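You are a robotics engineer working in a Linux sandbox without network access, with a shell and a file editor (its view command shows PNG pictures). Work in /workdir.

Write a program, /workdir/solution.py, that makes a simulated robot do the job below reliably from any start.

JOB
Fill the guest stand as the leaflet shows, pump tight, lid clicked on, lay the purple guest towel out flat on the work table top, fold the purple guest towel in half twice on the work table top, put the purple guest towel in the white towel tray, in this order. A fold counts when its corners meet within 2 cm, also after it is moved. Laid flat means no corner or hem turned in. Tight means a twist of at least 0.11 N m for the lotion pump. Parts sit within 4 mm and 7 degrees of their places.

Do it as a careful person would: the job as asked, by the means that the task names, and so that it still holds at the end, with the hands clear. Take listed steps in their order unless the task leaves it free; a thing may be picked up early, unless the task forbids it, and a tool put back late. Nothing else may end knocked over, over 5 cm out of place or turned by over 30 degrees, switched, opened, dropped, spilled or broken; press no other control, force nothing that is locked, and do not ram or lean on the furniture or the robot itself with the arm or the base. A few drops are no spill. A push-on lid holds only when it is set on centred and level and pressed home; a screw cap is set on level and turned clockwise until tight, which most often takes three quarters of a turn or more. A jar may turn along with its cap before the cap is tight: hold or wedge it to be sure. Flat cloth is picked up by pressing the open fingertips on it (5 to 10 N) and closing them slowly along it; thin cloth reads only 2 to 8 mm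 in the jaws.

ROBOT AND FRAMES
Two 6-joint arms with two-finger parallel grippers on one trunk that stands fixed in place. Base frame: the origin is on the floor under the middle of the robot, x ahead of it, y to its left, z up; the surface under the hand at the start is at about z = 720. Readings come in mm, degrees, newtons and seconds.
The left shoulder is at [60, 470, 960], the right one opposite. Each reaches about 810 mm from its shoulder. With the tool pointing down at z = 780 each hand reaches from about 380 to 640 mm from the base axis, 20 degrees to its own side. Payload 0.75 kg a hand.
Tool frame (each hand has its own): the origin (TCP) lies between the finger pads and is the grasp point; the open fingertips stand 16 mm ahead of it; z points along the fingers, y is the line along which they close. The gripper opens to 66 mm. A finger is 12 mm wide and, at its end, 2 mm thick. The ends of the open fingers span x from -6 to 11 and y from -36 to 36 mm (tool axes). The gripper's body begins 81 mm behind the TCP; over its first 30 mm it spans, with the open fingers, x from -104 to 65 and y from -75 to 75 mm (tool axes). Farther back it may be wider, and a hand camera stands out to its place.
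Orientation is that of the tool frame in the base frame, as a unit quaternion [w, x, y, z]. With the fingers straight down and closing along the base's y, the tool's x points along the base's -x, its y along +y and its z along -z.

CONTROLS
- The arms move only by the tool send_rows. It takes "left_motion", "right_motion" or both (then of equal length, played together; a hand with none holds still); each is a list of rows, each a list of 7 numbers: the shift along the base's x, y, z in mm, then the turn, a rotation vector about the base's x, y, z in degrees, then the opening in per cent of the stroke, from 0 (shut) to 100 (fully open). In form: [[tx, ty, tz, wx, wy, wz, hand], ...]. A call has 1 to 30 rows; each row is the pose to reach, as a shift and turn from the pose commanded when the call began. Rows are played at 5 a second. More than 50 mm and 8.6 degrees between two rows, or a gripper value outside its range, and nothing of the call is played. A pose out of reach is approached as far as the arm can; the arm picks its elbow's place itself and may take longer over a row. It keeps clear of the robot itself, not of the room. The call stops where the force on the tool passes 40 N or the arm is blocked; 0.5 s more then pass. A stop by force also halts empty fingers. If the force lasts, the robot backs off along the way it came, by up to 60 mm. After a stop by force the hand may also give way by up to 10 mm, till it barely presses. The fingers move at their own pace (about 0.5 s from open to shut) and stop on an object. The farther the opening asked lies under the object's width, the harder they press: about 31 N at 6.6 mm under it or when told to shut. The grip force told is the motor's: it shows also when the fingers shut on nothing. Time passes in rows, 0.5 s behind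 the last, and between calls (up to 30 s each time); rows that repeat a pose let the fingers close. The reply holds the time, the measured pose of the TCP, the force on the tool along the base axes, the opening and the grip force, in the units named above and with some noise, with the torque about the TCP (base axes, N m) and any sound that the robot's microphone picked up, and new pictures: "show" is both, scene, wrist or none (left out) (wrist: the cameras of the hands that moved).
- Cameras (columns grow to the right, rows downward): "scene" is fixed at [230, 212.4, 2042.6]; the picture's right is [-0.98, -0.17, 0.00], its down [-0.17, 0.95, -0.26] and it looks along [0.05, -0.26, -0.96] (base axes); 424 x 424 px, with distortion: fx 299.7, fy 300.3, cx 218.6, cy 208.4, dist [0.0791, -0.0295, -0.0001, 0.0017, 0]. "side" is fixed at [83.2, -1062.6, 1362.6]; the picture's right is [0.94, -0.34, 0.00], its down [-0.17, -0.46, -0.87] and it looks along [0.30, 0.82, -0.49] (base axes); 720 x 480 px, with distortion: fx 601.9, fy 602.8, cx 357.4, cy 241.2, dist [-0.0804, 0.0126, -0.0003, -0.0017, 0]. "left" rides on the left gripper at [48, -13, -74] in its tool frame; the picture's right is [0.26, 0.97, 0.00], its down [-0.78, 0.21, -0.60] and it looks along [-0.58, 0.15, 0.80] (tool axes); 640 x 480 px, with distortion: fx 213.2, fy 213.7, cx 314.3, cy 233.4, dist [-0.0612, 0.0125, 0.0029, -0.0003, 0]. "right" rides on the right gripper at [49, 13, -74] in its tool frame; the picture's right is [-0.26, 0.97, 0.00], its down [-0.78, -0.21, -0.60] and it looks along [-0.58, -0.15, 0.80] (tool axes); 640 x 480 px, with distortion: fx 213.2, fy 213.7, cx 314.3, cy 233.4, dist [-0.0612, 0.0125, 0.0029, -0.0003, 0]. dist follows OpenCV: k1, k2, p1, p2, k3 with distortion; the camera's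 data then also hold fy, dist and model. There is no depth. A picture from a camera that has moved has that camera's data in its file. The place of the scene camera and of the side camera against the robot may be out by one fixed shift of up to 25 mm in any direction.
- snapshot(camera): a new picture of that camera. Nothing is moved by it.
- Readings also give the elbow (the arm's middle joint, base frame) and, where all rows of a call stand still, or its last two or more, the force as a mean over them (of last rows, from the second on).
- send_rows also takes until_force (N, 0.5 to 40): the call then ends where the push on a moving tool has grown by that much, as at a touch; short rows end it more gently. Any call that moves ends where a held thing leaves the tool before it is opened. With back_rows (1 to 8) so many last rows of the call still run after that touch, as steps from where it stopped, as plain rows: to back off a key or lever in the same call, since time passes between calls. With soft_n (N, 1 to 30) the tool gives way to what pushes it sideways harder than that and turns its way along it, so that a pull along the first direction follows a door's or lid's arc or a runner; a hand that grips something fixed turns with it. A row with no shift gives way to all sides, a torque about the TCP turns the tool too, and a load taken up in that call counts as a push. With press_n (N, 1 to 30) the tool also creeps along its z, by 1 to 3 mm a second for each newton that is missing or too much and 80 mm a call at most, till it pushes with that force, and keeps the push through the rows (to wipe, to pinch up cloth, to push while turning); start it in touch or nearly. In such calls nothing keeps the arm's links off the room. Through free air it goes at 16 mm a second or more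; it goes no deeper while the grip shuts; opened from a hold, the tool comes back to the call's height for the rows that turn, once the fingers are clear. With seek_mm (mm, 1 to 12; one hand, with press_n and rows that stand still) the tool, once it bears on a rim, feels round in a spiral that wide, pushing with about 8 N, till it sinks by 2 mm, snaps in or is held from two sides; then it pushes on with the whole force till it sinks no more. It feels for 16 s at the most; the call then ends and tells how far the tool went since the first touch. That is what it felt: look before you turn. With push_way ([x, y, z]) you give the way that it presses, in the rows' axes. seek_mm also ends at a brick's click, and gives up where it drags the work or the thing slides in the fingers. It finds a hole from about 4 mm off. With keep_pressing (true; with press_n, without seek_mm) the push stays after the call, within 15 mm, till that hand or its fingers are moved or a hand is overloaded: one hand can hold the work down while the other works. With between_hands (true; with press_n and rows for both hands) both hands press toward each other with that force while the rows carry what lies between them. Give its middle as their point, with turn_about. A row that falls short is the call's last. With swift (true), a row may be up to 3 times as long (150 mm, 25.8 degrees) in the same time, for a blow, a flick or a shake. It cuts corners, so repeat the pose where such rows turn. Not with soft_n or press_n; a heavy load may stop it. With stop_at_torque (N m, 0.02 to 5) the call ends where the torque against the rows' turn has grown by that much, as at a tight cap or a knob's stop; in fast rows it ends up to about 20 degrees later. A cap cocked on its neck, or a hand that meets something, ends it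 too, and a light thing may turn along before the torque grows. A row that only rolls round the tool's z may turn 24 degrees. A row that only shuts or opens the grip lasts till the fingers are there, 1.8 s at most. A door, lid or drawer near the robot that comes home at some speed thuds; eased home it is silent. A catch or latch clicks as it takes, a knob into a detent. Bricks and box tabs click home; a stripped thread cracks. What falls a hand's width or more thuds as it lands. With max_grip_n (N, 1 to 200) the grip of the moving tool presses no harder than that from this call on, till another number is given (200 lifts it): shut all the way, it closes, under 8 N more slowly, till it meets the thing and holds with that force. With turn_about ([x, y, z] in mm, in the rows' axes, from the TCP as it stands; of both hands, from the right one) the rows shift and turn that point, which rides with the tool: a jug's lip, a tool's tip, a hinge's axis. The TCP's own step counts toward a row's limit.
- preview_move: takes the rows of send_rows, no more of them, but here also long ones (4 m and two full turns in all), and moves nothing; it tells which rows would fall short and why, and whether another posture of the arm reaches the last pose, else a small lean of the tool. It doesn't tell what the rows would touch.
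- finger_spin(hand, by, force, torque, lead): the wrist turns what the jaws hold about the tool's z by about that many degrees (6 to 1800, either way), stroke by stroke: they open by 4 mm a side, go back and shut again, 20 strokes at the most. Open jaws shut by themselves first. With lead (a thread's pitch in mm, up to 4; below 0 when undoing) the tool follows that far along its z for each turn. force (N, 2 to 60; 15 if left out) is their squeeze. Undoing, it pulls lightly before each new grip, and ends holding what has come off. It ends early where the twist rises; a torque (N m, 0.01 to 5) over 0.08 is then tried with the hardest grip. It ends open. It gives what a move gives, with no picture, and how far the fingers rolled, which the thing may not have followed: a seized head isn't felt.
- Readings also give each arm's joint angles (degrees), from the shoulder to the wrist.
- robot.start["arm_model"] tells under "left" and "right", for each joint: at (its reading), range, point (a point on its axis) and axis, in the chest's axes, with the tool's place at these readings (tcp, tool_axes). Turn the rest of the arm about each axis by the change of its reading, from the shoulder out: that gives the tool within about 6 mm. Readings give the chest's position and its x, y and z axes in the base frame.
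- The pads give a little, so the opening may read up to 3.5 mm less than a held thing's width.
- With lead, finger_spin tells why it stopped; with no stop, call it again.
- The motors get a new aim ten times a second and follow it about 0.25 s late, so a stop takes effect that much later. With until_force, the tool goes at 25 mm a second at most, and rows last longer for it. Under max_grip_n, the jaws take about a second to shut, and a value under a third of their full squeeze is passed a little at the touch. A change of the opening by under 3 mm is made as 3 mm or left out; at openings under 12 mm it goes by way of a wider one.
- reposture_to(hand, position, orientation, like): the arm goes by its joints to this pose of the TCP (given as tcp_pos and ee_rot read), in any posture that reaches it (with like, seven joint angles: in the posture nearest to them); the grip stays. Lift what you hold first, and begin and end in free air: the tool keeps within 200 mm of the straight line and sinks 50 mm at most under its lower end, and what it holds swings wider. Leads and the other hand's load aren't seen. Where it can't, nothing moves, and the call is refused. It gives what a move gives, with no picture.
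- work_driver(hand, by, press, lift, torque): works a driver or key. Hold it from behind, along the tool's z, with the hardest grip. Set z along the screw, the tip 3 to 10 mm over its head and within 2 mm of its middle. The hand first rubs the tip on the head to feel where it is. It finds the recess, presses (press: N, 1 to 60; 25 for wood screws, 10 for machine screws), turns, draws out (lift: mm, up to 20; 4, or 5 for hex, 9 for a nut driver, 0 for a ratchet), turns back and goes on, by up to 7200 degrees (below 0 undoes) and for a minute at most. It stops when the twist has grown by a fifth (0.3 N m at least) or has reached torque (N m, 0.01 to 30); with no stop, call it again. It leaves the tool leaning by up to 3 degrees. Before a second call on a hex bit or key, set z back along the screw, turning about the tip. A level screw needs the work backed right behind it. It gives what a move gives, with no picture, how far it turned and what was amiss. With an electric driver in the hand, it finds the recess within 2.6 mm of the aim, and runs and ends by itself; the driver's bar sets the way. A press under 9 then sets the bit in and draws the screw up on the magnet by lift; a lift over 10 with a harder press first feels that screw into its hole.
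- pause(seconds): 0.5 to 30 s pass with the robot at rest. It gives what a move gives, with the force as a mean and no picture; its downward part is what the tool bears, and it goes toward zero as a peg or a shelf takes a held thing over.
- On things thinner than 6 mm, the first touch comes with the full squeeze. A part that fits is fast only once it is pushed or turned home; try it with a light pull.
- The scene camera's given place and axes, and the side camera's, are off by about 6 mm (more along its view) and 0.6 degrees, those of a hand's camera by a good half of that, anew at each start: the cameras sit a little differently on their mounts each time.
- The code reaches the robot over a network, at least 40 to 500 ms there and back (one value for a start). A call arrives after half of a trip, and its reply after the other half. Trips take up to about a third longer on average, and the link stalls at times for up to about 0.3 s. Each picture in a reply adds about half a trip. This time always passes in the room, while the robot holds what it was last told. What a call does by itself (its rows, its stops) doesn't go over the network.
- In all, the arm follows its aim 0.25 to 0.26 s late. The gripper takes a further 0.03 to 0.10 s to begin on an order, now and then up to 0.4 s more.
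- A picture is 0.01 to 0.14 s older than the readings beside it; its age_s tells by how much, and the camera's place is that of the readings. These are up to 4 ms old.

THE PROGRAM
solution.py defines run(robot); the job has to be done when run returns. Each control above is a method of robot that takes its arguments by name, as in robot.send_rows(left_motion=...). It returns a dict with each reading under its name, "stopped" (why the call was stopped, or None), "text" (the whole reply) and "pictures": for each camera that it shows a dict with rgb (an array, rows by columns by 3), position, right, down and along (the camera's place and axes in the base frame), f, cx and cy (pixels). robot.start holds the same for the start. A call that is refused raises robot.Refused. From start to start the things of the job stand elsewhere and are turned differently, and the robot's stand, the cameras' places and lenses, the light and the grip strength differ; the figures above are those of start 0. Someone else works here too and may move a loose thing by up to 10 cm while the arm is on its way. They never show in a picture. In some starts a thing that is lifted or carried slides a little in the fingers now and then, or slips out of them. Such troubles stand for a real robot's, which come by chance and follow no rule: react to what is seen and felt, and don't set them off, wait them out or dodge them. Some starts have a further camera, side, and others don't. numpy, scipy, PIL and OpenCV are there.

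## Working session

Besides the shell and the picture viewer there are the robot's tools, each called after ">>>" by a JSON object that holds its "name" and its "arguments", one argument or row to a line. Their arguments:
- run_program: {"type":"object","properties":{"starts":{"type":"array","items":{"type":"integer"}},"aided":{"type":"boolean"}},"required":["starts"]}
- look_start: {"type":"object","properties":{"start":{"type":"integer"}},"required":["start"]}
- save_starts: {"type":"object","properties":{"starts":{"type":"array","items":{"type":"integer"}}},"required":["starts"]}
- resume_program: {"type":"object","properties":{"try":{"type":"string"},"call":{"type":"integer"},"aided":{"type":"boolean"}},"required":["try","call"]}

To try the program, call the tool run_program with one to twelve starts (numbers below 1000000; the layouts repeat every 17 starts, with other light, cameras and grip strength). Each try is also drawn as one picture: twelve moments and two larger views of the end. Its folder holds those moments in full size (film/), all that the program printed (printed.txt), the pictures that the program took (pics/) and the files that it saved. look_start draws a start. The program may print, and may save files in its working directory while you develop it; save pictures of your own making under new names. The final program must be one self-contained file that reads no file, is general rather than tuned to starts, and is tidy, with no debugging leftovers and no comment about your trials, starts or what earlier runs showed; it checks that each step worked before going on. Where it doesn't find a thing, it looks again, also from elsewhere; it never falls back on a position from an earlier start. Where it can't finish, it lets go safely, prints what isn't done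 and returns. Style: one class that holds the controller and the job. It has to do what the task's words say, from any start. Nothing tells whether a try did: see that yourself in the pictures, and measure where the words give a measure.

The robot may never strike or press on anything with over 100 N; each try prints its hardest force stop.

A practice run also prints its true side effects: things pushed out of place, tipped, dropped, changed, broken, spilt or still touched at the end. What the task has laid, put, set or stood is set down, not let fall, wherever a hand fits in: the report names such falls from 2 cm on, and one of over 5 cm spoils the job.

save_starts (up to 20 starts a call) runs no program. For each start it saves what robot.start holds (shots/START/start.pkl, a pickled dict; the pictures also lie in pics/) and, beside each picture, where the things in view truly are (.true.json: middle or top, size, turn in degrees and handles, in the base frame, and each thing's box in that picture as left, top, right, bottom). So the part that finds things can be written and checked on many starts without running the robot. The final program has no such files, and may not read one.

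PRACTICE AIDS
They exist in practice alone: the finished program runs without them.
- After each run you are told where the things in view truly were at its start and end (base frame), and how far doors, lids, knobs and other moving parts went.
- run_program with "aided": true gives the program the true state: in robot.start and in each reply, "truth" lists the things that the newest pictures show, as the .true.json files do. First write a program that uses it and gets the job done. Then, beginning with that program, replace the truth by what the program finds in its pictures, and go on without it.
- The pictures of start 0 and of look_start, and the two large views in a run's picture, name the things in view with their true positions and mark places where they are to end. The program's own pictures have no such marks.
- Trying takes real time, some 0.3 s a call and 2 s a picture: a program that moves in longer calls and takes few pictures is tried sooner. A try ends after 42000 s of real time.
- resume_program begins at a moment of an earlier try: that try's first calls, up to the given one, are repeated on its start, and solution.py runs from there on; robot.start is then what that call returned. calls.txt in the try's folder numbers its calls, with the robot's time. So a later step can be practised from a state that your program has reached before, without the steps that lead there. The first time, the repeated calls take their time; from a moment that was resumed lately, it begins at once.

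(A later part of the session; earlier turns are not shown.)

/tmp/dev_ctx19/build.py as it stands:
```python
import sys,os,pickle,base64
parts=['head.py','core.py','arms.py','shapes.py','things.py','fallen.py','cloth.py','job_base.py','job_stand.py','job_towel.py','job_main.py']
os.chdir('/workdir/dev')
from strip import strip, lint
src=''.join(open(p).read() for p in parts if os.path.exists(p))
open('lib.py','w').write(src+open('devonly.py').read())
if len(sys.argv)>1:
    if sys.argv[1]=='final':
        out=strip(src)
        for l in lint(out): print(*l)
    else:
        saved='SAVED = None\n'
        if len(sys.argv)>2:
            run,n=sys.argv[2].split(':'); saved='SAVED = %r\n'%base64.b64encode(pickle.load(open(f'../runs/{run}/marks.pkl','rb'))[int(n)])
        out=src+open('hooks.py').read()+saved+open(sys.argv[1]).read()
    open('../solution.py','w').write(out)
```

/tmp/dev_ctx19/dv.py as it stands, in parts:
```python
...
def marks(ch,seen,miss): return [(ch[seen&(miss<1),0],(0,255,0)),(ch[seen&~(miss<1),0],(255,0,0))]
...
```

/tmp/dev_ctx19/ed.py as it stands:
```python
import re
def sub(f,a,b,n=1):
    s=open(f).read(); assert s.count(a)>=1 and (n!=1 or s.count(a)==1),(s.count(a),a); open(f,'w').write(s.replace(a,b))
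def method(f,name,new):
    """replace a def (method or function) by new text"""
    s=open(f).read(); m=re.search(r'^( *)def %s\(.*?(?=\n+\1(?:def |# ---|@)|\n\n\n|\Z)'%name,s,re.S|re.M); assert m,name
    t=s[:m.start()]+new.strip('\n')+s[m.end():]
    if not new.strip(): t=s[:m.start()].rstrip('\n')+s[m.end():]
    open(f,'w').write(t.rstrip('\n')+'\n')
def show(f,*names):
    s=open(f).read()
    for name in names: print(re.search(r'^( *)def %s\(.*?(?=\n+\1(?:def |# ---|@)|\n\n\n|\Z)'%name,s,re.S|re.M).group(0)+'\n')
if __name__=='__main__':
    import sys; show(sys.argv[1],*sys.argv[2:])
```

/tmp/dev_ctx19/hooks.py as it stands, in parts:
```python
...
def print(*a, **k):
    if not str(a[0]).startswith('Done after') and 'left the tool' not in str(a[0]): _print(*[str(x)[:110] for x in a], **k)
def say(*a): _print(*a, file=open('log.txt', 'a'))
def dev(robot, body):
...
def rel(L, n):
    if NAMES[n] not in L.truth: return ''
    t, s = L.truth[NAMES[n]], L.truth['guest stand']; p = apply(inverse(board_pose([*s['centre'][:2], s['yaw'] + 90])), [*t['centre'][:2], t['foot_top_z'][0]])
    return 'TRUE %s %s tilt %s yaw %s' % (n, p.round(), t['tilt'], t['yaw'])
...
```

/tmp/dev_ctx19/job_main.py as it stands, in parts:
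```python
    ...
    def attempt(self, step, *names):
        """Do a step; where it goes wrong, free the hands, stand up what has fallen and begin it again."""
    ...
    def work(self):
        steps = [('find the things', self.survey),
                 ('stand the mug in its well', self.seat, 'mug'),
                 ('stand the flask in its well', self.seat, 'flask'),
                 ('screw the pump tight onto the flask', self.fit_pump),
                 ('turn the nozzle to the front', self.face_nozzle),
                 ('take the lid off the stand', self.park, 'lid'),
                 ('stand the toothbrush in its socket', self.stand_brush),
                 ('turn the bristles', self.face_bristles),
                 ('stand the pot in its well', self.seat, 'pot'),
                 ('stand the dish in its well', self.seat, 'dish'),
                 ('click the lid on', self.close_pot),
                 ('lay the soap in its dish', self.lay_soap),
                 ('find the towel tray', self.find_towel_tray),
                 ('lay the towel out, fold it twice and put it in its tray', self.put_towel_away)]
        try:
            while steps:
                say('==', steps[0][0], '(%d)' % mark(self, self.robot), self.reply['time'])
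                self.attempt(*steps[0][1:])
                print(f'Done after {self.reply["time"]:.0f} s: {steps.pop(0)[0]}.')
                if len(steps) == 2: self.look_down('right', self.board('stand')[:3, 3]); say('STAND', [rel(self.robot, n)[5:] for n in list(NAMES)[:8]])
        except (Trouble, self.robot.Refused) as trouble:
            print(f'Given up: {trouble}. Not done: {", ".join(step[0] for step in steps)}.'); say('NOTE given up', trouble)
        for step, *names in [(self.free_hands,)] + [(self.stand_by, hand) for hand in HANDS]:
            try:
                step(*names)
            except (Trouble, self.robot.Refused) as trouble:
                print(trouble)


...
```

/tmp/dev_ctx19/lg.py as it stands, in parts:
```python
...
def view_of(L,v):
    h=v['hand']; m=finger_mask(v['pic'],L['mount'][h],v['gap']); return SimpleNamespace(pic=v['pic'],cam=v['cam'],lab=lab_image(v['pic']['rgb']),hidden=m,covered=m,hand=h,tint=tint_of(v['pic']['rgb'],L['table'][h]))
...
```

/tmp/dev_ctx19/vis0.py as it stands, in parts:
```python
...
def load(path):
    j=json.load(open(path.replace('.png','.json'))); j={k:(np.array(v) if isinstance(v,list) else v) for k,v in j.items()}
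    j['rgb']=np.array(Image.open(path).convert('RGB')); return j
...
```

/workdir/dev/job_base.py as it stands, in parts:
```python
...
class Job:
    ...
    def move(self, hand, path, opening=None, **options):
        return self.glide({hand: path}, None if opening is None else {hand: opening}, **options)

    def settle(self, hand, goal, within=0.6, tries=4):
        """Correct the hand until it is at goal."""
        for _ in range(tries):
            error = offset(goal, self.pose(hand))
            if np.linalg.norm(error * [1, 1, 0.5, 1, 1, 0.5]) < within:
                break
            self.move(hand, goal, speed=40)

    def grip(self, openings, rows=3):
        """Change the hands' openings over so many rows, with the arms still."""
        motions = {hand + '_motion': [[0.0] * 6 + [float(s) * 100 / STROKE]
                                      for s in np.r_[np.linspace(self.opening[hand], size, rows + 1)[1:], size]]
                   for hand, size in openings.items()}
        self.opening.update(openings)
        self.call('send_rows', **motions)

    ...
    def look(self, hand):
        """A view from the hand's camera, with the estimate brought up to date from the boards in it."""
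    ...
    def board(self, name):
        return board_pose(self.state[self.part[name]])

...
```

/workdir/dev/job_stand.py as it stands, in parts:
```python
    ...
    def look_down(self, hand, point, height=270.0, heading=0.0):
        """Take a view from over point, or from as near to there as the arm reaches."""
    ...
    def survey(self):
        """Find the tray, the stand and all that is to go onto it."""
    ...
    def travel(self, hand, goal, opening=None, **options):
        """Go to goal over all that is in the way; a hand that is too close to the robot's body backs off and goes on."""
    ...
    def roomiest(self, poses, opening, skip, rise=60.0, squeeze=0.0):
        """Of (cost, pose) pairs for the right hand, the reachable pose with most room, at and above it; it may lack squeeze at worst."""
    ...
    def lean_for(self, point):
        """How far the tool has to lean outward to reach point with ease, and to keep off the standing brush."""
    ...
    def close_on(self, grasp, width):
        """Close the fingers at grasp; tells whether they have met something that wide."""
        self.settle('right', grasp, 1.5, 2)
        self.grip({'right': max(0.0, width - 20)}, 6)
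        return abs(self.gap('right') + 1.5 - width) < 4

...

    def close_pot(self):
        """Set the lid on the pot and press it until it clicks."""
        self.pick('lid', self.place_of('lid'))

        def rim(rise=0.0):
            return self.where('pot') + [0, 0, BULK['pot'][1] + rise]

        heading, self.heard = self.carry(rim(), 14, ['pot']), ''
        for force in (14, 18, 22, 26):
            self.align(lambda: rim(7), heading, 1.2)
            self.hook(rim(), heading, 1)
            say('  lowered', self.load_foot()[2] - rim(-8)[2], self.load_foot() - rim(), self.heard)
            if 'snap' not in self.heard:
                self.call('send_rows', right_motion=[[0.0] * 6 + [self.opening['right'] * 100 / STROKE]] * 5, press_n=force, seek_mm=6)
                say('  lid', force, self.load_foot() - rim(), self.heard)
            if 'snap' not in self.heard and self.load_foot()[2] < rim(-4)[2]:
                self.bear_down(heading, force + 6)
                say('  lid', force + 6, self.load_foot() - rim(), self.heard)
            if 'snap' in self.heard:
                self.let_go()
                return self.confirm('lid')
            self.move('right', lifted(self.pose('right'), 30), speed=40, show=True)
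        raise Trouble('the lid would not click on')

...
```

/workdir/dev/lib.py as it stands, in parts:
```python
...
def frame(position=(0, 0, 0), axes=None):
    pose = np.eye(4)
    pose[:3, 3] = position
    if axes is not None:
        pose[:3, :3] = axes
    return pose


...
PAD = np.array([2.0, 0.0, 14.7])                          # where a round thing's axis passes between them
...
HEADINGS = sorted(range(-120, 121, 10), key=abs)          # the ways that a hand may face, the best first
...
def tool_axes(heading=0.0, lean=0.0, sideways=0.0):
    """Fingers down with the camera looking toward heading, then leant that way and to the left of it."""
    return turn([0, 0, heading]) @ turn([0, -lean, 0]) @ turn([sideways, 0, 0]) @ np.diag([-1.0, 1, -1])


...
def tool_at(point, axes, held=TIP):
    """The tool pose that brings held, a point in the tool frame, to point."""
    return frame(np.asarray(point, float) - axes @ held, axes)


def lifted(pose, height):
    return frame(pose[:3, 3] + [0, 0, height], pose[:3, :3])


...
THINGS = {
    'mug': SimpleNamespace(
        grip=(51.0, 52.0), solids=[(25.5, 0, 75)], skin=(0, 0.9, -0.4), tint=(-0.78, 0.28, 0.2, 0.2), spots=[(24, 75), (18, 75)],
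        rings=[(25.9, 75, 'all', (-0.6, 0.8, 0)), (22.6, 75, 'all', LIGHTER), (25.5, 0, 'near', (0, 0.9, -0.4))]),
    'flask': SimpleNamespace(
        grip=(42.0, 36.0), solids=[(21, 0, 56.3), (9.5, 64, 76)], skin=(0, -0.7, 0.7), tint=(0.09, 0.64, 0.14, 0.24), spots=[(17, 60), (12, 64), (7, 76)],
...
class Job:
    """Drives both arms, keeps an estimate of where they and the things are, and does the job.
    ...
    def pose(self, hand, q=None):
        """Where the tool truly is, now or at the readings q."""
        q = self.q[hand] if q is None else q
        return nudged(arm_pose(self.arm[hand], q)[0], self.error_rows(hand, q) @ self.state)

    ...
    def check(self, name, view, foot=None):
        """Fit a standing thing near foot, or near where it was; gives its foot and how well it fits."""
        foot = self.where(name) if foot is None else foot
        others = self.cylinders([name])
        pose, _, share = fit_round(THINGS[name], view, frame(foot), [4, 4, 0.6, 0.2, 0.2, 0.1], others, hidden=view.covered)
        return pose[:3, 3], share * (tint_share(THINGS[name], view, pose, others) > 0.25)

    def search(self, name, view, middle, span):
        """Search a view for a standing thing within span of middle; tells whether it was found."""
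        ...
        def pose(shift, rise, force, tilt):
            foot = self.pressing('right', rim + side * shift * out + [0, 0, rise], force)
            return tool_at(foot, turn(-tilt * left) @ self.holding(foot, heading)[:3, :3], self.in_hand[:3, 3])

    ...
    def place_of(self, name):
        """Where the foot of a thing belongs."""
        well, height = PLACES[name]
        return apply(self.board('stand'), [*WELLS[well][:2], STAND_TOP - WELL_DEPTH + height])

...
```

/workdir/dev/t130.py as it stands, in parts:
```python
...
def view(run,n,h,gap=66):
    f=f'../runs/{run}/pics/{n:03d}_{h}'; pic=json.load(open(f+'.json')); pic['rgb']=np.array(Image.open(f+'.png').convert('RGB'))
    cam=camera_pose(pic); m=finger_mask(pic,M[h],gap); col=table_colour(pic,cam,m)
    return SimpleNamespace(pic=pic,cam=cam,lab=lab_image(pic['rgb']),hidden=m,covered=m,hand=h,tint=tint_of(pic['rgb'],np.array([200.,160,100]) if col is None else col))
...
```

```bash
cd /workdir/dev; grep -n "def view_of" -A8 *.py | head -14; grep -n "def mark" -A10 hooks.py; grep -n "'soap'" things.py shapes.py; cat e26.py; cat > t131.py <<'E'
import sys,glob,pickle,re,numpy as np,lib
from lib import *
from dd import load,view_of
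from multiprocessing import Pool
lib.say=lambda *a:None
def one(run):
    T=open(f'../runs/{run}/log.txt').read(); m=re.search(r"STAND .*'dish \[(.*?)\].*'soap \[(.*?)\]",T)
    if not m: return
    L=load(run); M=pickle.load(open(f'../runs/{run}/marks.pkl','rb'))
    n=[int(x) for x in re.findall(r'== find the towel tray \((\d+)\)',T)]
    if not n: return
    v=[v for v in L['views'] if v['call']<n[0] and v['hand']=='right'][-1]
    J=Job.__new__(Job); J.__dict__.update(pickle.loads(M[n[0]])[0]); view=view_of(L,v); view.cam=J.pose('right')@J.mount['right']; view.covered=view.hidden
    out=[]
    for name,k in (('soap',2),('dish',1)):
        f,s=J.check(name,view,J.place_of(name)); out+=[*(np.array(m[k].split(),float)[:2]-[-34,42]),*(f-J.place_of(name))[:2],s]
    return out
with Pool(2) as p: R=np.array([r for r in p.map(one,[f.split('/')[-1] for f in sorted(glob.glob('../runs/059*')+glob.glob('../runs/06[1-5]*'))]) if r])
np.set_printoptions(precision=2); print(len(R)); print(R[np.argsort(-np.hypot(R[:,0],R[:,1]))][:16].round(1)); print((R[:,2:4]-R[:,:2]).mean(0),(R[:,2:4]-R[:,:2]).std(0),R[:,4].min(),np.sort(np.hypot(R[:,2],R[:,3])).round(1)[-16:], np.polyfit(R[:,0],R[:,2],1)); print((R[:,7:9]-R[:,5:7]).mean(0),(R[:,7:9]-R[:,5:7]).std(0))
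E
time timeout 500 python t131.py
```

```text
lg.py:13:def view_of(L,v):
lg.py-14-    h=v['hand']; m=finger_mask(v['pic'],L['mount'][h],v['gap']); return SimpleNamespace(pic=v['pic'],cam=v['cam'],lab=lab_image(v['pic']['rgb']),hidden=m,covered=m,hand=h,tint=tint_of(v['pic']['rgb'],L['table'][h]))
lg.py-15-def closeup(pic,cam,c,S,n=250,up=(0,0,1)):
lg.py-16-    a=unit(c-cam[:3,3]); r=unit(np.cross(a,up)); dn=np.cross(a,r)
lg.py-17-    g=np.linspace(-S,S,n); P=c+g[None,:,None]*r+g[:,None,None]*dn
lg.py-18-    return cv2.remap(pic['rgb'],project(pic,cam,P).astype(np.float32),None,cv2.INTER_CUBIC)
lg.py-19-def label(im,t): 
lg.py-20-    im=np.ascontiguousarray(im); cv2.putText(im,str(t),(2,12),0,.45,(0,0,0),3); cv2.putText(im,str(t),(2,12),0,.45,(255,255,255)); return im
lg.py-21-NAMES={'mug':'tooth mug','flask':'lotion flask','pot':'cotton wool pot','dish':'round soap dish','soap':'round rose soap','pump':'lotion pump','lid':'wooden pot lid','brush':'guest toothbrush','towel':'purple guest towel','stand':'guest stand','blue tray':'toiletries tray','white tray':'white towel tray'}
50:def mark(J, L):
51-    d = {k: v for k, v in J.__dict__.items() if k not in ('robot', 'look')}; d['fresh'] = {}; d['reply'] = {k: v for k, v in J.reply.items() if k != 'pictures'}
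52-    n = L.first + len(L.log); L.marks[n] = pickle.dumps((d, n, L.side, L.truth)); return n
53-def calib(J):
54-    v = J.look('right'); J.stand_by('left'); J.find_board(v, 'blue tray'); J.find_board(v, 'stand')
55-    J.look_down('right', J.board('blue tray')[:3, 3]); J.look_down('right', J.board('stand')[:3, 3], 220, 40)
56-    J.locate_board('left', 'white tray', [420, 280]); J.look_down('left', J.board('white tray')[:2, 3] + [-30, -130], 230, -50)
57-def show_corners(o, cs): say('outline', round(area_of(o) / LONG / SHORT, 2), [(c.point.round().astype(int).tolist(), round(c.angle), round(c.flaw)) for c in cs])
things.py:23:    'soap': SimpleNamespace(
shapes.py:26:          'lid': ('pot', 32), 'soap': ('dish', 19)}       # the well, and how far over its floor the thing's foot belongs
class Cap(Exception): pass
def body(J, L):
    call = J.call
    def capped(*a, **k):
        if J.reply['time'] > 900: raise Cap()
        return call(*a, **k)
    def towel(): print('STAND DONE'); raise Cap()
    J.call, J.find_towel_tray = capped, towel
    global mark
    old = mark
    def mark(J, L):
        kept = {k: J.__dict__.pop(k) for k in ('call', 'find_towel_tray')}; n = old(J, L); J.__dict__.update(kept); return n
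    try: J.work()
    except Cap: pass
def run(robot): dev(robot, body)
36
[[ 3.   3.  -0.9  1.   0.   0.   2.  -0.3  3.3  0. ]
 [ 3.   2.   0.1  0.3  0.  -1.   1.  -1.6  0.2  0. ]
 [ 3.   0.  -0.   0.   0.   1.  -1.   0.1 -1.4  0. ]
 [-2.   2.  -0.9  0.1  0.   1.   1.   0.4 -1.2  0. ]
 [ 2.  -1.   0.   0.   0.   1.   0.  -0.1  0.9  0. ]
 [ 1.  -2.   0.   0.   0.   0.  -2.   0.   0.   0. ]
 [-2.  -1.   0.   0.   0.   0.  -1.   0.4  0.6  0. ]
 [-2.   1.  -1.7 -0.1  0.   0.  -1.  -3.7 -0.3  0. ]
 [-2.   1.   0.   0.   0.   1.   0.  -2.   3.   0. ]
 [ 2.   1.   3.3  0.6  0.   1.   0.   3.3 -1.1  0. ]
 [ 2.   1.   0.   0.   0.   1.   1.  -2.   1.1  0. ]
 [ 2.   0.   0.   0.   0.   0.   0.  -0.4  0.6  0. ]
 [ 2.   0.   0.   0.   0.  -1.  -1.  -0.5 -0.2  0. ]
 [ 2.   0.   0.   0.   0.   0.   1.   0.  -0.   0. ]
 [-2.   0.   0.   0.   0.   0.   0.   0.2 -0.2  0. ]
 [-1.  -1.   0.   0.   0.   1.   0.  -0.2  0.4  0. ]]
[-0.39 -0.18] [1.44 1.05] 0.0 [0.  0.  0.  0.  0.  0.  0.4 0.6 0.7 0.9 0.9 1.3 1.4 1.7 1.7 3.4] [ 0.14 -0.05]
[-0.34  0.09] [1.36 1.38]
real	0m28.237s
user	0m43.411s
sys	0m1.812s
```

```bash
cd /workdir/dev; python - <<'E'
from dd import *
L=load('061_start105'); print([(v['call'],v['cam'][:3,3].round()) for v in L['views'][-5:]])
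E
grep "== find the towel" ../runs/061_start105/log.txt; sed -n 20,49p hooks.py; ls ../runs/061_start105/pics | tail -4; sed -n 23,28p things.py
```

```text
[(215, array([ 427., -285.,  863.])), (216, array([ 426., -286.,  862.])), (217, array([ 425., -286.,  862.])), (223, array([ 422., -286.,  873.])), (224, array([ 510., -342.,  993.]))]
== find the towel tray (224) 548.4
def print(*a, **k):
    if not str(a[0]).startswith('Done after') and 'left the tool' not in str(a[0]): _print(*[str(x)[:110] for x in a], **k)
def say(*a): _print(*a, file=open('log.txt', 'a'))
def dev(robot, body):
    L = Logged(robot); views = []; L.marks, L.first, L.side = {}, 0, 'side' in robot.start['pictures']
    if SAVED and robot.start['time'] > 1:
        import base64; d, L.first, L.side, L.truth = pickle.loads(base64.b64decode(SAVED)); J = Job.__new__(Job); J.__dict__.update(d, robot=L)
    else: J = Job(L)
    look = J.look
    def spy(hand, *a, **k):
        v = look(hand, *a, **k); w = SimpleNamespace(cam=v.cam, pic={a: b for a, b in v.pic.items() if a != 'rgb'}, more=dict(boards={b: J.board(b) for b in BOARDS}, load=J.load, in_hand=J.in_hand, stands=dict(J.stands))); views.append((len(L.log), hand, w, J.pose(hand), J.gap(hand), dict(L.truth))); return v
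    J.look = spy
    try: body(J, L)
    except Exception as e: print('CRASH', repr(e)); say(traceback.format_exc())
    pickle.dump(L.marks, open('marks.pkl', 'wb'))
    V = [dict(call=n, hand=h, cam=v.cam, pose=p, gap=g, truth=t, tag=getattr(v, 'tag', None), **v.more,
              pic={a: b for a, b in v.pic.items() if a != 'rgb'}) for n, h, v, p, g, t in views]
    pickle.dump(dict(start=robot.start, log=L.log, views=V, state=J.state, cov=J.cov, mount=J.mount, table=J.table, opening=J.opening,
                     known=J.known), open('log.pkl', 'wb'))
NAMES = {'mug': 'tooth mug', 'flask': 'lotion flask', 'pot': 'cotton wool pot', 'dish': 'round soap dish', 'soap': 'round rose soap', 'pump': 'lotion pump', 'lid': 'wooden pot lid', 'brush': 'guest toothbrush', 'towel': 'purple guest towel', 'stand': 'guest stand'}
def rel(L, n):
    if NAMES[n] not in L.truth: return ''
    t, s = L.truth[NAMES[n]], L.truth['guest stand']; p = apply(inverse(board_pose([*s['centre'][:2], s['yaw'] + 90])), [*t['centre'][:2], t['foot_top_z'][0]])
    return 'TRUE %s %s tilt %s yaw %s' % (n, p.round(), t['tilt'], t['yaw'])
def extra(r): return [x[:150] for x in r['text'].split('\n') if not x.startswith(('left_', 'left joints', 'chest', 'right_', 'right joints', 'time', 'pictures', 'truth'))]
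def tw(L):
    if 'purple guest towel' not in L.truth: return np.zeros((4, 3)), 0, 0
    t = L.truth['purple guest towel']; return np.array(t['own_corners']), t['lies_open'], t['top_z']
def peek(J, L, tag, cam='side'):
    L.snapshot(camera=cam if L.side else 'scene'); c, o, z = tw(L); d = lambda a, b: np.linalg.norm((c[a] - c[b])[:2]).round(); say(tag, *(['SPREAD', max(d(a, b) for a in range(4) for b in range(4))] if tag.isupper() else []), len(L.log), '(%d)' % mark(J, L), c.round().astype(int).tolist(), o, z, 'gap', J.gap('left'), J.gap('right'))
268_right.json
268_right.png
269_right.json
269_right.png
    'soap': SimpleNamespace(
        grip=(43.0, 12.5), solids=[(21.5, 2, 20)], skin=(-0.5, -0.85, 0), tint=(0.08, 0.37, 0.22, 0.16), spots=[(17, 22), (8, 22)],
        rings=[(21.5, 20, 'far', (-0.5, -0.85, 0)), (21.5, 2, 'near', (-0.5, -0.85, 0))]),
    'lid': SimpleNamespace(
        grip=(13.0, 14.5), solids=[(26, 0, 12), (6.5, 12, 24)], skin=(-0.7, 0, -0.7), tint=(-0.04, 0.04, 0.14, 0.16), spots=[(22, 12), (14, 12)],
        rings=[(26, 12, 'far', (-0.7, 0, -0.7)), (26, 0, 'near', (-0.7, 0, -0.7)), (6.5, 24, 'near', DARKER)]),
```

```bash
cd /workdir/dev; sed -i "s/v\['call'\]<n\[0\]/v['call']<=n[0]/" t131.py; time timeout 500 python t131.py
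```

```text
36
[[ 3.   3.   2.5  2.7  0.9  0.   2.  -0.9  1.7  1. ]
 [ 3.   2.   2.6  2.4  0.9 -1.   1.  -1.1  1.5  1. ]
 [ 3.   0.   1.8  0.5  1.   1.  -1.  -0.2  0.6  1. ]
 [-2.   2.  -2.   0.8  0.9  1.   1.   0.6  0.9  1. ]
 [ 2.  -1.   2.1  0.4  1.   1.   0.  -0.1  1.3  1. ]
 [ 1.  -2.   1.7 -0.3  1.   0.  -2.   0.7  0.7  1. ]
 [-2.  -1.  -1.3 -0.4  1.   0.  -1.  -0.6  0.2  1. ]
 [-2.   1.  -2.6  2.3  0.8  0.  -1.   0.3  0.3  0.9]
 [-2.   1.  -2.9  2.1  0.8  1.   0.   0.6  0.6  0.9]
 [ 2.   1.   2.6  0.9  1.   1.   0.   0.8  0.9  1. ]
 [ 2.   1.   1.7  2.   1.   1.   1.   0.5  2.8  1. ]
 [ 2.   0.   1.7  0.7  1.   0.   0.  -0.5  1.   1. ]
 [ 2.   0.   1.7  1.   1.  -1.  -1.  -1.1  0.5  1. ]
 [ 2.   0.   1.9  0.1  1.   0.   1.  -0.7  1.1  1. ]
 [-2.   0.  -1.3  0.3  0.8  0.   0.  -0.6  0.7  1. ]
 [-1.  -1.   0.1 -1.1  1.   1.   0.   0.7  0.5  1. ]]
[-0.17  0.29] [0.54 0.76] 0.75 [1.4 1.4 1.7 1.8 1.9 1.9 2.  2.1 2.2 2.6 2.7 3.5 3.5 3.6 3.6 3.7] [ 0.91 -0.14]
[-0.35  0.79] [0.44 0.72]
real	0m22.766s
user	0m40.407s
sys	0m0.683s
```

```bash
cd /workdir/dev; cat > /tmp/p19f.py <<'E'
from ed import *
sub('job_stand.py','''    def close_pot(self):''','''    def centre_soap(self):
        """The soap has play in its dish: where it lies off the middle, take it by its top and shift it."""
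        for _ in range(5):
            foot, share = self.check('soap', self.look_down('right', self.board('stand')[:3, 3]))
            miss = (foot - self.place_of('soap')) * [1, 1, 0]
            say('NOTE soap', miss[:2], round(share, 2), rel(self.robot, 'soap'), rel(self.robot, 'dish'))
            if share < 0.4:
                continue
            if np.linalg.norm(miss) < 2.8:
                return
            point = self.place_of('soap') + miss + [0, 0, 15]
            lean = self.lean_for(point)
            grasp = self.roomiest([(abs(heading) / 30, tool_at(point, tool_axes(heading, lean), PAD)) for heading in HEADINGS], 54, ['soap', 'dish'])
            self.travel('right', lifted(grasp, 25), 54, show=True)
            self.look('right')
            self.settle('right', lifted(grasp, 14), 1.5)
            self.settle('right', grasp, 0.8, 2)
            if self.close_on(grasp, THINGS['soap'].grip[0]):
                self.settle('right', lifted(frame(-miss) @ grasp, 1), 0.8, 3)
            self.grip({'right': 54}, 4)
            self.move('right', lifted(self.pose('right'), 30), speed=50)
        print('The soap may lie off the middle of its dish.')

    def close_pot(self):''')
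sub('job_main.py',"""self.lay_soap),
""","""self.lay_soap),
                 ('centre the soap', self.centre_soap),
""")
E
PYTHONPATH=. python /tmp/p19f.py; cat > e30.py <<'E'
def body(J, L):
    J.survey()
    for n in ('mug', 'flask', 'dish'): J.attempt(J.seat, n)
    J.attempt(J.lay_soap); J.centre_soap(); true = J.place_of
    for d in ([4.5, 0, 0], [-4, -2.5, 0]):
        say('NOTE push', d); J.place_of = lambda n: true(n) + d; J.centre_soap()
        say('NOTE back'); J.place_of = true; J.centre_soap()
    del J.place_of
def run(robot): dev(robot, body)
E
python build.py e30.py
```

```text
(no output)
```

>>> {"name": "run_program", "arguments": {
  "starts": [8,10,4,13],
  "aided": true
}}

```text
start 8: the program ran to its end; ended at 185 s after 93 calls; force stops 0; side effects: none; picture: runs/069_start8/film.png
truly, at the start (base frame, mm): guest stand middle [510.0, -390.0, 745.0], turned -90.0 degrees; round soap dish middle [375.0, -315.0, 739.0], turned -90.0 degrees; round rose soap middle [310.0, -315.0, 736.0], turned -90.0 degrees; tooth mug middle [376.0, -388.0, 763.0], turned -90.0 degrees; guest toothbrush middle [275.0, -406.0, 736.0], turned 0.0 degrees; lotion flask middle [311.0, -372.0, 763.0], turned -90.0 degrees; cotton wool pot middle [316.0, -433.0, 745.0], turned -90.0 degrees; lotion pump middle [368.0, -470.0, 759.0], turned -90.0 degrees; wooden pot lid middle [478.0, -442.0, 756.0], turned -90.0 degrees; purple guest towel middle [426.0, -70.0, 739.0], its own corners [[344.0, 19.0, 724.0], [419.0, -93.0, 723.0], [344.0, -180.0, 723.0], [556.0, -42.0, 723.0]], 30% lying open; work table top top [600.0, -38.0, 720.0], turned -90.0 degrees; guest towel tray top [421.0, 283.0, 725.0], turned -73.0 degrees; toiletries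 tray middle [328.0, -390.0, 745.0], turned -90.0 degrees; white towel tray middle [421.0, 283.0, 735.0], turned -73.0 degrees
truly, at the end (base frame, mm): guest stand middle [510.0, -390.0, 745.0], turned -90.0 degrees; round soap dish middle [475.0, -348.0, 744.0], turned -141.0 degrees; round rose soap middle [475.0, -347.0, 760.0], turned -90.0 degrees; tooth mug middle [539.0, -393.0, 768.0], turned -90.0 degrees; guest toothbrush middle [275.0, -406.0, 736.0], turned 0.0 degrees; lotion flask middle [541.0, -319.0, 768.0], turned 20.0 degrees; cotton wool pot middle [316.0, -433.0, 745.0], turned -90.0 degrees; lotion pump middle [368.0, -470.0, 759.0], turned -90.0 degrees; wooden pot lid middle [478.0, -442.0, 756.0], turned -90.0 degrees; purple guest towel middle [426.0, -70.0, 739.0], its own corners [[344.0, 19.0, 724.0], [419.0, -93.0, 723.0], [344.0, -180.0, 723.0], [556.0, -42.0, 723.0]], 30% lying open; work table top top [600.0, -38.0, 720.0], turned -90.0 degrees; guest towel tray top [421.0, 283.0, 725.0], turned -73.0 degrees; toiletries tray middle [328.0, -390.0, 745.0], turned -90.0 degrees; white towel tray middle [421.0, 283.0, 735.0], turned -73.0 degrees; guest stand leaflet middle [853.0, -234.0, 853.0], turned -83.0 degrees; damp guest towel middle [452.0, -822.0, 775.0], its own corners [[543.0, -791.0, 763.0], [444.0, -736.0, 763.0], [294.0, -914.0, 763.0], [549.0, -928.0, 764.0]], 49% lying open

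start 10: the program ran to its end; ended at 208 s after 120 calls; force stops 0; side effects: none; picture: runs/069_start10/film.png
truly, at the start (base frame, mm): guest stand middle [589.0, -392.0, 745.0], turned -87.0 degrees; round soap dish middle [425.0, -315.0, 739.0], turned -90.0 degrees; round rose soap middle [360.0, -315.0, 736.0], turned -90.0 degrees; tooth mug middle [426.0, -388.0, 763.0], turned -90.0 degrees; guest toothbrush middle [325.0, -406.0, 736.0], turned 0.0 degrees; lotion flask middle [361.0, -372.0, 763.0], turned -90.0 degrees; cotton wool pot middle [366.0, -433.0, 745.0], turned -90.0 degrees; lotion pump middle [418.0, -470.0, 759.0], turned -90.0 degrees; wooden pot lid middle [559.0, -445.0, 756.0], turned -87.0 degrees; purple guest towel middle [476.0, -70.0, 739.0], its own corners [[394.0, 19.0, 724.0], [469.0, -93.0, 723.0], [394.0, -180.0, 723.0], [606.0, -42.0, 723.0]], 30% lying open; work table top top [650.0, -38.0, 720.0], turned -90.0 degrees; guest towel tray top [466.0, 252.0, 725.0], turned -73.0 degrees; toiletries tray middle [378.0, -390.0, 745.0], turned -90.0 degrees; white towel tray middle [466.0, 252.0, 735.0], turned -73.0 degrees
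truly, at the end (base frame, mm): guest stand middle [588.0, -392.0, 745.0], turned -87.0 degrees; round soap dish middle [551.0, -353.0, 744.0], turned -90.0 degrees; round rose soap middle [553.0, -352.0, 760.0], turned -100.0 degrees; tooth mug middle [617.0, -393.0, 768.0], turned -90.0 degrees; guest toothbrush middle [325.0, -406.0, 736.0], turned 0.0 degrees; lotion flask middle [615.0, -321.0, 768.0], turned 20.0 degrees; cotton wool pot middle [366.0, -433.0, 745.0], turned -90.0 degrees; lotion pump middle [418.0, -470.0, 759.0], turned -90.0 degrees; wooden pot lid middle [559.0, -445.0, 756.0], turned -87.0 degrees; purple guest towel middle [476.0, -70.0, 739.0], its own corners [[394.0, 19.0, 724.0], [469.0, -93.0, 723.0], [394.0, -180.0, 723.0], [606.0, -42.0, 723.0]], 30% lying open; work table top top [650.0, -38.0, 720.0], turned -90.0 degrees; guest towel tray top [466.0, 252.0, 725.0], turned -73.0 degrees; toiletries tray middle [378.0, -390.0, 745.0], turned -90.0 degrees; white towel tray middle [466.0, 252.0, 735.0], turned -73.0 degrees; guest stand leaflet middle [929.0, -254.0, 853.0], turned -91.0 degrees; wet flannel middle [797.0, -780.0, 775.0], its own corners [[923.0, -762.0, 763.0], [836.0, -758.0, 763.0], [650.0, -811.0, 763.0], [843.0, -874.0, 763.0]], 49% lying open

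start 4: the program ran to its end; ended at 212 s after 122 calls; force stops 0; side effects: none; picture: runs/069_start4/film.png
truly, at the start (base frame, mm): guest stand middle [460.0, -390.0, 745.0], turned -90.0 degrees; round soap dish middle [309.0, -333.0, 739.0], turned -85.0 degrees; round rose soap middle [244.0, -338.0, 736.0], turned -85.0 degrees; tooth mug middle [316.0, -406.0, 763.0], turned -85.0 degrees; guest toothbrush middle [217.0, -432.0, 736.0], turned 5.0 degrees; lotion flask middle [250.0, -395.0, 763.0], turned -85.0 degrees; cotton wool pot middle [260.0, -455.0, 745.0], turned -85.0 degrees; lotion pump middle [314.0, -488.0, 759.0], turned -85.0 degrees; wooden pot lid middle [428.0, -442.0, 756.0], turned -90.0 degrees; purple guest towel middle [376.0, -70.0, 739.0], its own corners [[294.0, 19.0, 724.0], [369.0, -93.0, 723.0], [294.0, -180.0, 723.0], [506.0, -42.0, 723.0]], 30% lying open; work table top top [550.0, -38.0, 720.0], turned -90.0 degrees; guest towel tray top [352.0, 260.0, 725.0], turned -85.0 degrees; toiletries tray middle [268.0, -412.0, 745.0], turned -85.0 degrees; white towel tray middle [352.0, 260.0, 735.0], turned -85.0 degrees
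truly, at the end (base frame, mm): guest stand middle [460.0, -390.0, 745.0], turned -90.0 degrees; round soap dish middle [425.0, -349.0, 744.0], turned -85.0 degrees; round rose soap middle [427.0, -347.0, 760.0], turned -65.0 degrees; tooth mug middle [489.0, -393.0, 768.0], turned -85.0 degrees; guest toothbrush middle [217.0, -432.0, 736.0], turned 5.0 degrees; lotion flask middle [490.0, -320.0, 768.0], turned 15.0 degrees; cotton wool pot middle [260.0, -455.0, 745.0], turned -85.0 degrees; lotion pump middle [314.0, -488.0, 759.0], turned -85.0 degrees; wooden pot lid middle [428.0, -442.0, 756.0], turned -90.0 degrees; purple guest towel middle [376.0, -70.0, 739.0], its own corners [[294.0, 19.0, 724.0], [369.0, -93.0, 723.0], [294.0, -180.0, 723.0], [506.0, -42.0, 723.0]], 30% lying open; work table top top [550.0, -38.0, 720.0], turned -90.0 degrees; guest towel tray top [352.0, 260.0, 725.0], turned -85.0 degrees; white towel tray middle [352.0, 260.0, 735.0], turned -85.0 degrees; toiletries tray middle [268.0, -412.0, 745.0], turned -85.0 degrees; guest stand leaflet middle [780.0, -200.0, 853.0], turned -102.0 degrees

start 13: the program ran to its end; ended at 263 s after 134 calls; force stops 0; side effects: none; picture: runs/069_start13/film.png
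truly, at the start (base frame, mm): guest stand middle [460.0, -490.0, 745.0], turned -90.0 degrees; round soap dish middle [325.0, -415.0, 739.0], turned -90.0 degrees; round rose soap middle [260.0, -415.0, 736.0], turned -90.0 degrees; tooth mug middle [326.0, -488.0, 763.0], turned -90.0 degrees; guest toothbrush middle [225.0, -506.0, 736.0], turned 0.0 degrees; lotion flask middle [261.0, -472.0, 763.0], turned -90.0 degrees; cotton wool pot middle [266.0, -533.0, 745.0], turned -90.0 degrees; lotion pump middle [318.0, -570.0, 759.0], turned -90.0 degrees; wooden pot lid middle [428.0, -542.0, 756.0], turned -90.0 degrees; purple guest towel middle [376.0, -170.0, 739.0], its own corners [[294.0, -81.0, 724.0], [369.0, -193.0, 723.0], [294.0, -280.0, 723.0], [506.0, -142.0, 723.0]], 30% lying open; work table top top [550.0, -138.0, 720.0], turned -90.0 degrees; guest towel tray top [363.0, 159.0, 725.0], turned -92.0 degrees; toiletries tray middle [278.0, -490.0, 745.0], turned -90.0 degrees; white towel tray middle [363.0, 159.0, 735.0], turned -92.0 degrees
truly, at the end (base frame, mm): guest stand middle [460.0, -490.0, 745.0], turned -90.0 degrees; round soap dish middle [425.0, -449.0, 744.0], turned -101.0 degrees; round rose soap middle [426.0, -449.0, 760.0], turned -80.0 degrees; tooth mug middle [487.0, -493.0, 768.0], turned -91.0 degrees; guest toothbrush middle [225.0, -506.0, 736.0], turned 0.0 degrees; lotion flask middle [490.0, -419.0, 768.0], turned 10.0 degrees; cotton wool pot middle [266.0, -533.0, 745.0], turned -90.0 degrees; lotion pump middle [318.0, -570.0, 759.0], turned -90.0 degrees; wooden pot lid middle [428.0, -542.0, 756.0], turned -90.0 degrees; purple guest towel middle [376.0, -170.0, 739.0], its own corners [[294.0, -81.0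, 724.0], [369.0, -193.0, 723.0], [294.0, -280.0, 723.0], [506.0, -142.0, 723.0]], 30% lying open; work table top top [550.0, -138.0, 720.0], turned -90.0 degrees; guest towel tray top [363.0, 159.0, 725.0], turned -92.0 degrees; toiletries tray middle [278.0, -490.0, 745.0], turned -90.0 degrees; guest stand leaflet middle [770.0, -351.0, 853.0], turned -99.0 degrees; white towel tray middle [363.0, 159.0, 735.0], turned -92.0 degrees
```

```bash
cd /workdir; cp final_v2.py solution.py; for f in runs/069*/log.txt; do echo $f; grep NOTE $f | sed 's/tilt 0 yaw [-0-9.]*//g; s/NOTE //' | cut -c1-130; done
```

```text
runs/069_start10/log.txt
soap [-0.4 -0.2] 0.97 TRUE soap [-34.  43.  29.]  TRUE dish [-33.  42.  10.] 
push [4.5, 0, 0]
soap [-4.9 -0.1] 1.0 TRUE soap [-34.  43.  29.]  TRUE dish [-33.  42.  10.] 
soap [ 0.2 -0.2] 0.76 TRUE soap [-29.  43.  29.]  TRUE dish [-33.  42.  10.] 
back
soap [4.7 0. ] 0.7 TRUE soap [-29.  43.  29.]  TRUE dish [-33.  42.  10.] 
soap [-1.1 -1.3] 1.0 TRUE soap [-35.  41.  29.]  TRUE dish [-33.  42.  10.] 
push [-4, -2.5, 0]
soap [2.9 1.1] 1.0 TRUE soap [-35.  41.  29.]  TRUE dish [-33.  42.  10.] 
soap [ 0.7 -1.2] 1.0 TRUE soap [-37.  39.  29.]  TRUE dish [-35.  41.  10.] 
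back
soap [-3.3 -3.6] 1.0 TRUE soap [-37.  39.  29.]  TRUE dish [-35.  41.  10.] 
soap [ 0.7 -1.1] 1.0 TRUE soap [-33.  42.  29.]  TRUE dish [-35.  41.  10.] 
runs/069_start13/log.txt
soap [ 0.5 -0.3] 1.0 TRUE soap [-33.  42.  29.]  TRUE dish [-35.  42.  10.] 
push [4.5, 0, 0]
soap [-4.  -0.2] 1.0 TRUE soap [-33.  42.  29.]  TRUE dish [-35.  42.  10.] 
soap [-1.2  0.6] 0.94 TRUE soap [-30.  43.  29.]  TRUE dish [-34.  42.  10.] 
back
soap [3.4 0.6] 1.0 TRUE soap [-30.  43.  29.]  TRUE dish [-34.  42.  10.] 
soap [-0.5  0. ] 0.84 TRUE soap [-35.  42.  29.]  TRUE dish [-34.  42.  10.] 
push [-4, -2.5, 0]
soap [3.5 2.5] 0.9 TRUE soap [-35.  42.  29.]  TRUE dish [-34.  42.  10.] 
soap [ 0.5 -1. ] 0.97 TRUE soap [-37.  38.  29.]  TRUE dish [-35.  41.  10.] 
back
soap [-3.5 -3.4] 0.94 TRUE soap [-37.  38.  29.]  TRUE dish [-35.  41.  10.] 
soap [-2.7 -1.2] 0.81 TRUE soap [-37.  41.  29.]  TRUE dish [-35.  41.  10.] 
soap [-0.6 -1.5] 1.0 TRUE soap [-34.  41.  29.]  TRUE dish [-35.  41.  10.] 
runs/069_start4/log.txt
soap [0.3 0.3] 1.0 TRUE soap [-34.  43.  29.]  TRUE dish [-34.  41.  10.] 
push [4.5, 0, 0]
soap [-4.3  0.4] 1.0 TRUE soap [-34.  43.  29.]  TRUE dish [-34.  41.  10.] 
soap [-1.4 -1. ] 1.0 TRUE soap [-31.  41.  29.]  TRUE dish [-34.  41.  10.] 
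back
soap [ 3.1 -1. ] 1.0 TRUE soap [-31.  41.  29.]  TRUE dish [-34.  41.  10.] 
soap [0.4 0.5] 1.0 TRUE soap [-34.  43.  29.]  TRUE dish [-34.  41.  10.] 
push [-4, -2.5, 0]
soap [4.4 3. ] 1.0 TRUE soap [-34.  43.  29.]  TRUE dish [-34.  41.  10.] 
soap [-0.7  0.7] 0.81 TRUE soap [-39.  40.  29.]  TRUE dish [-35.  41.  10.] 
back
soap [-4.5 -1.8] 0.78 TRUE soap [-39.  40.  29.]  TRUE dish [-35.  41.  10.] 
soap [0.8 0.7] 0.97 TRUE soap [-33.  43.  29.]  TRUE dish [-35.  41.  10.] 
runs/069_start8/log.txt
soap [2.  0.9] 1.0 TRUE soap [-32.  43.  29.]  TRUE dish [-34.  42.  10.] 
push [4.5, 0, 0]
soap [-2.4  0.9] 1.0 TRUE soap [-32.  43.  29.]  TRUE dish [-34.  42.  10.] 
back
soap [2.1 0.9] 1.0 TRUE soap [-32.  43.  29.]  TRUE dish [-34.  42.  10.] 
push [-4, -2.5, 0]
soap [6.1 3.3] 1.0 TRUE soap [-32.  43.  29.]  TRUE dish [-34.  42.  10.] 
soap [ 1.3 -1.2] 1.0 TRUE soap [-37.  38.  29.]  TRUE dish [-35.  42.  10.] 
back
soap [-2.8 -3.7] 1.0 TRUE soap [-37.  38.  29.]  TRUE dish [-35.  42.  10.] 
soap [-0.5  0.7] 0.9 TRUE soap [-35.  43.  29.]  TRUE dish [-35.  42.  10.] 
```

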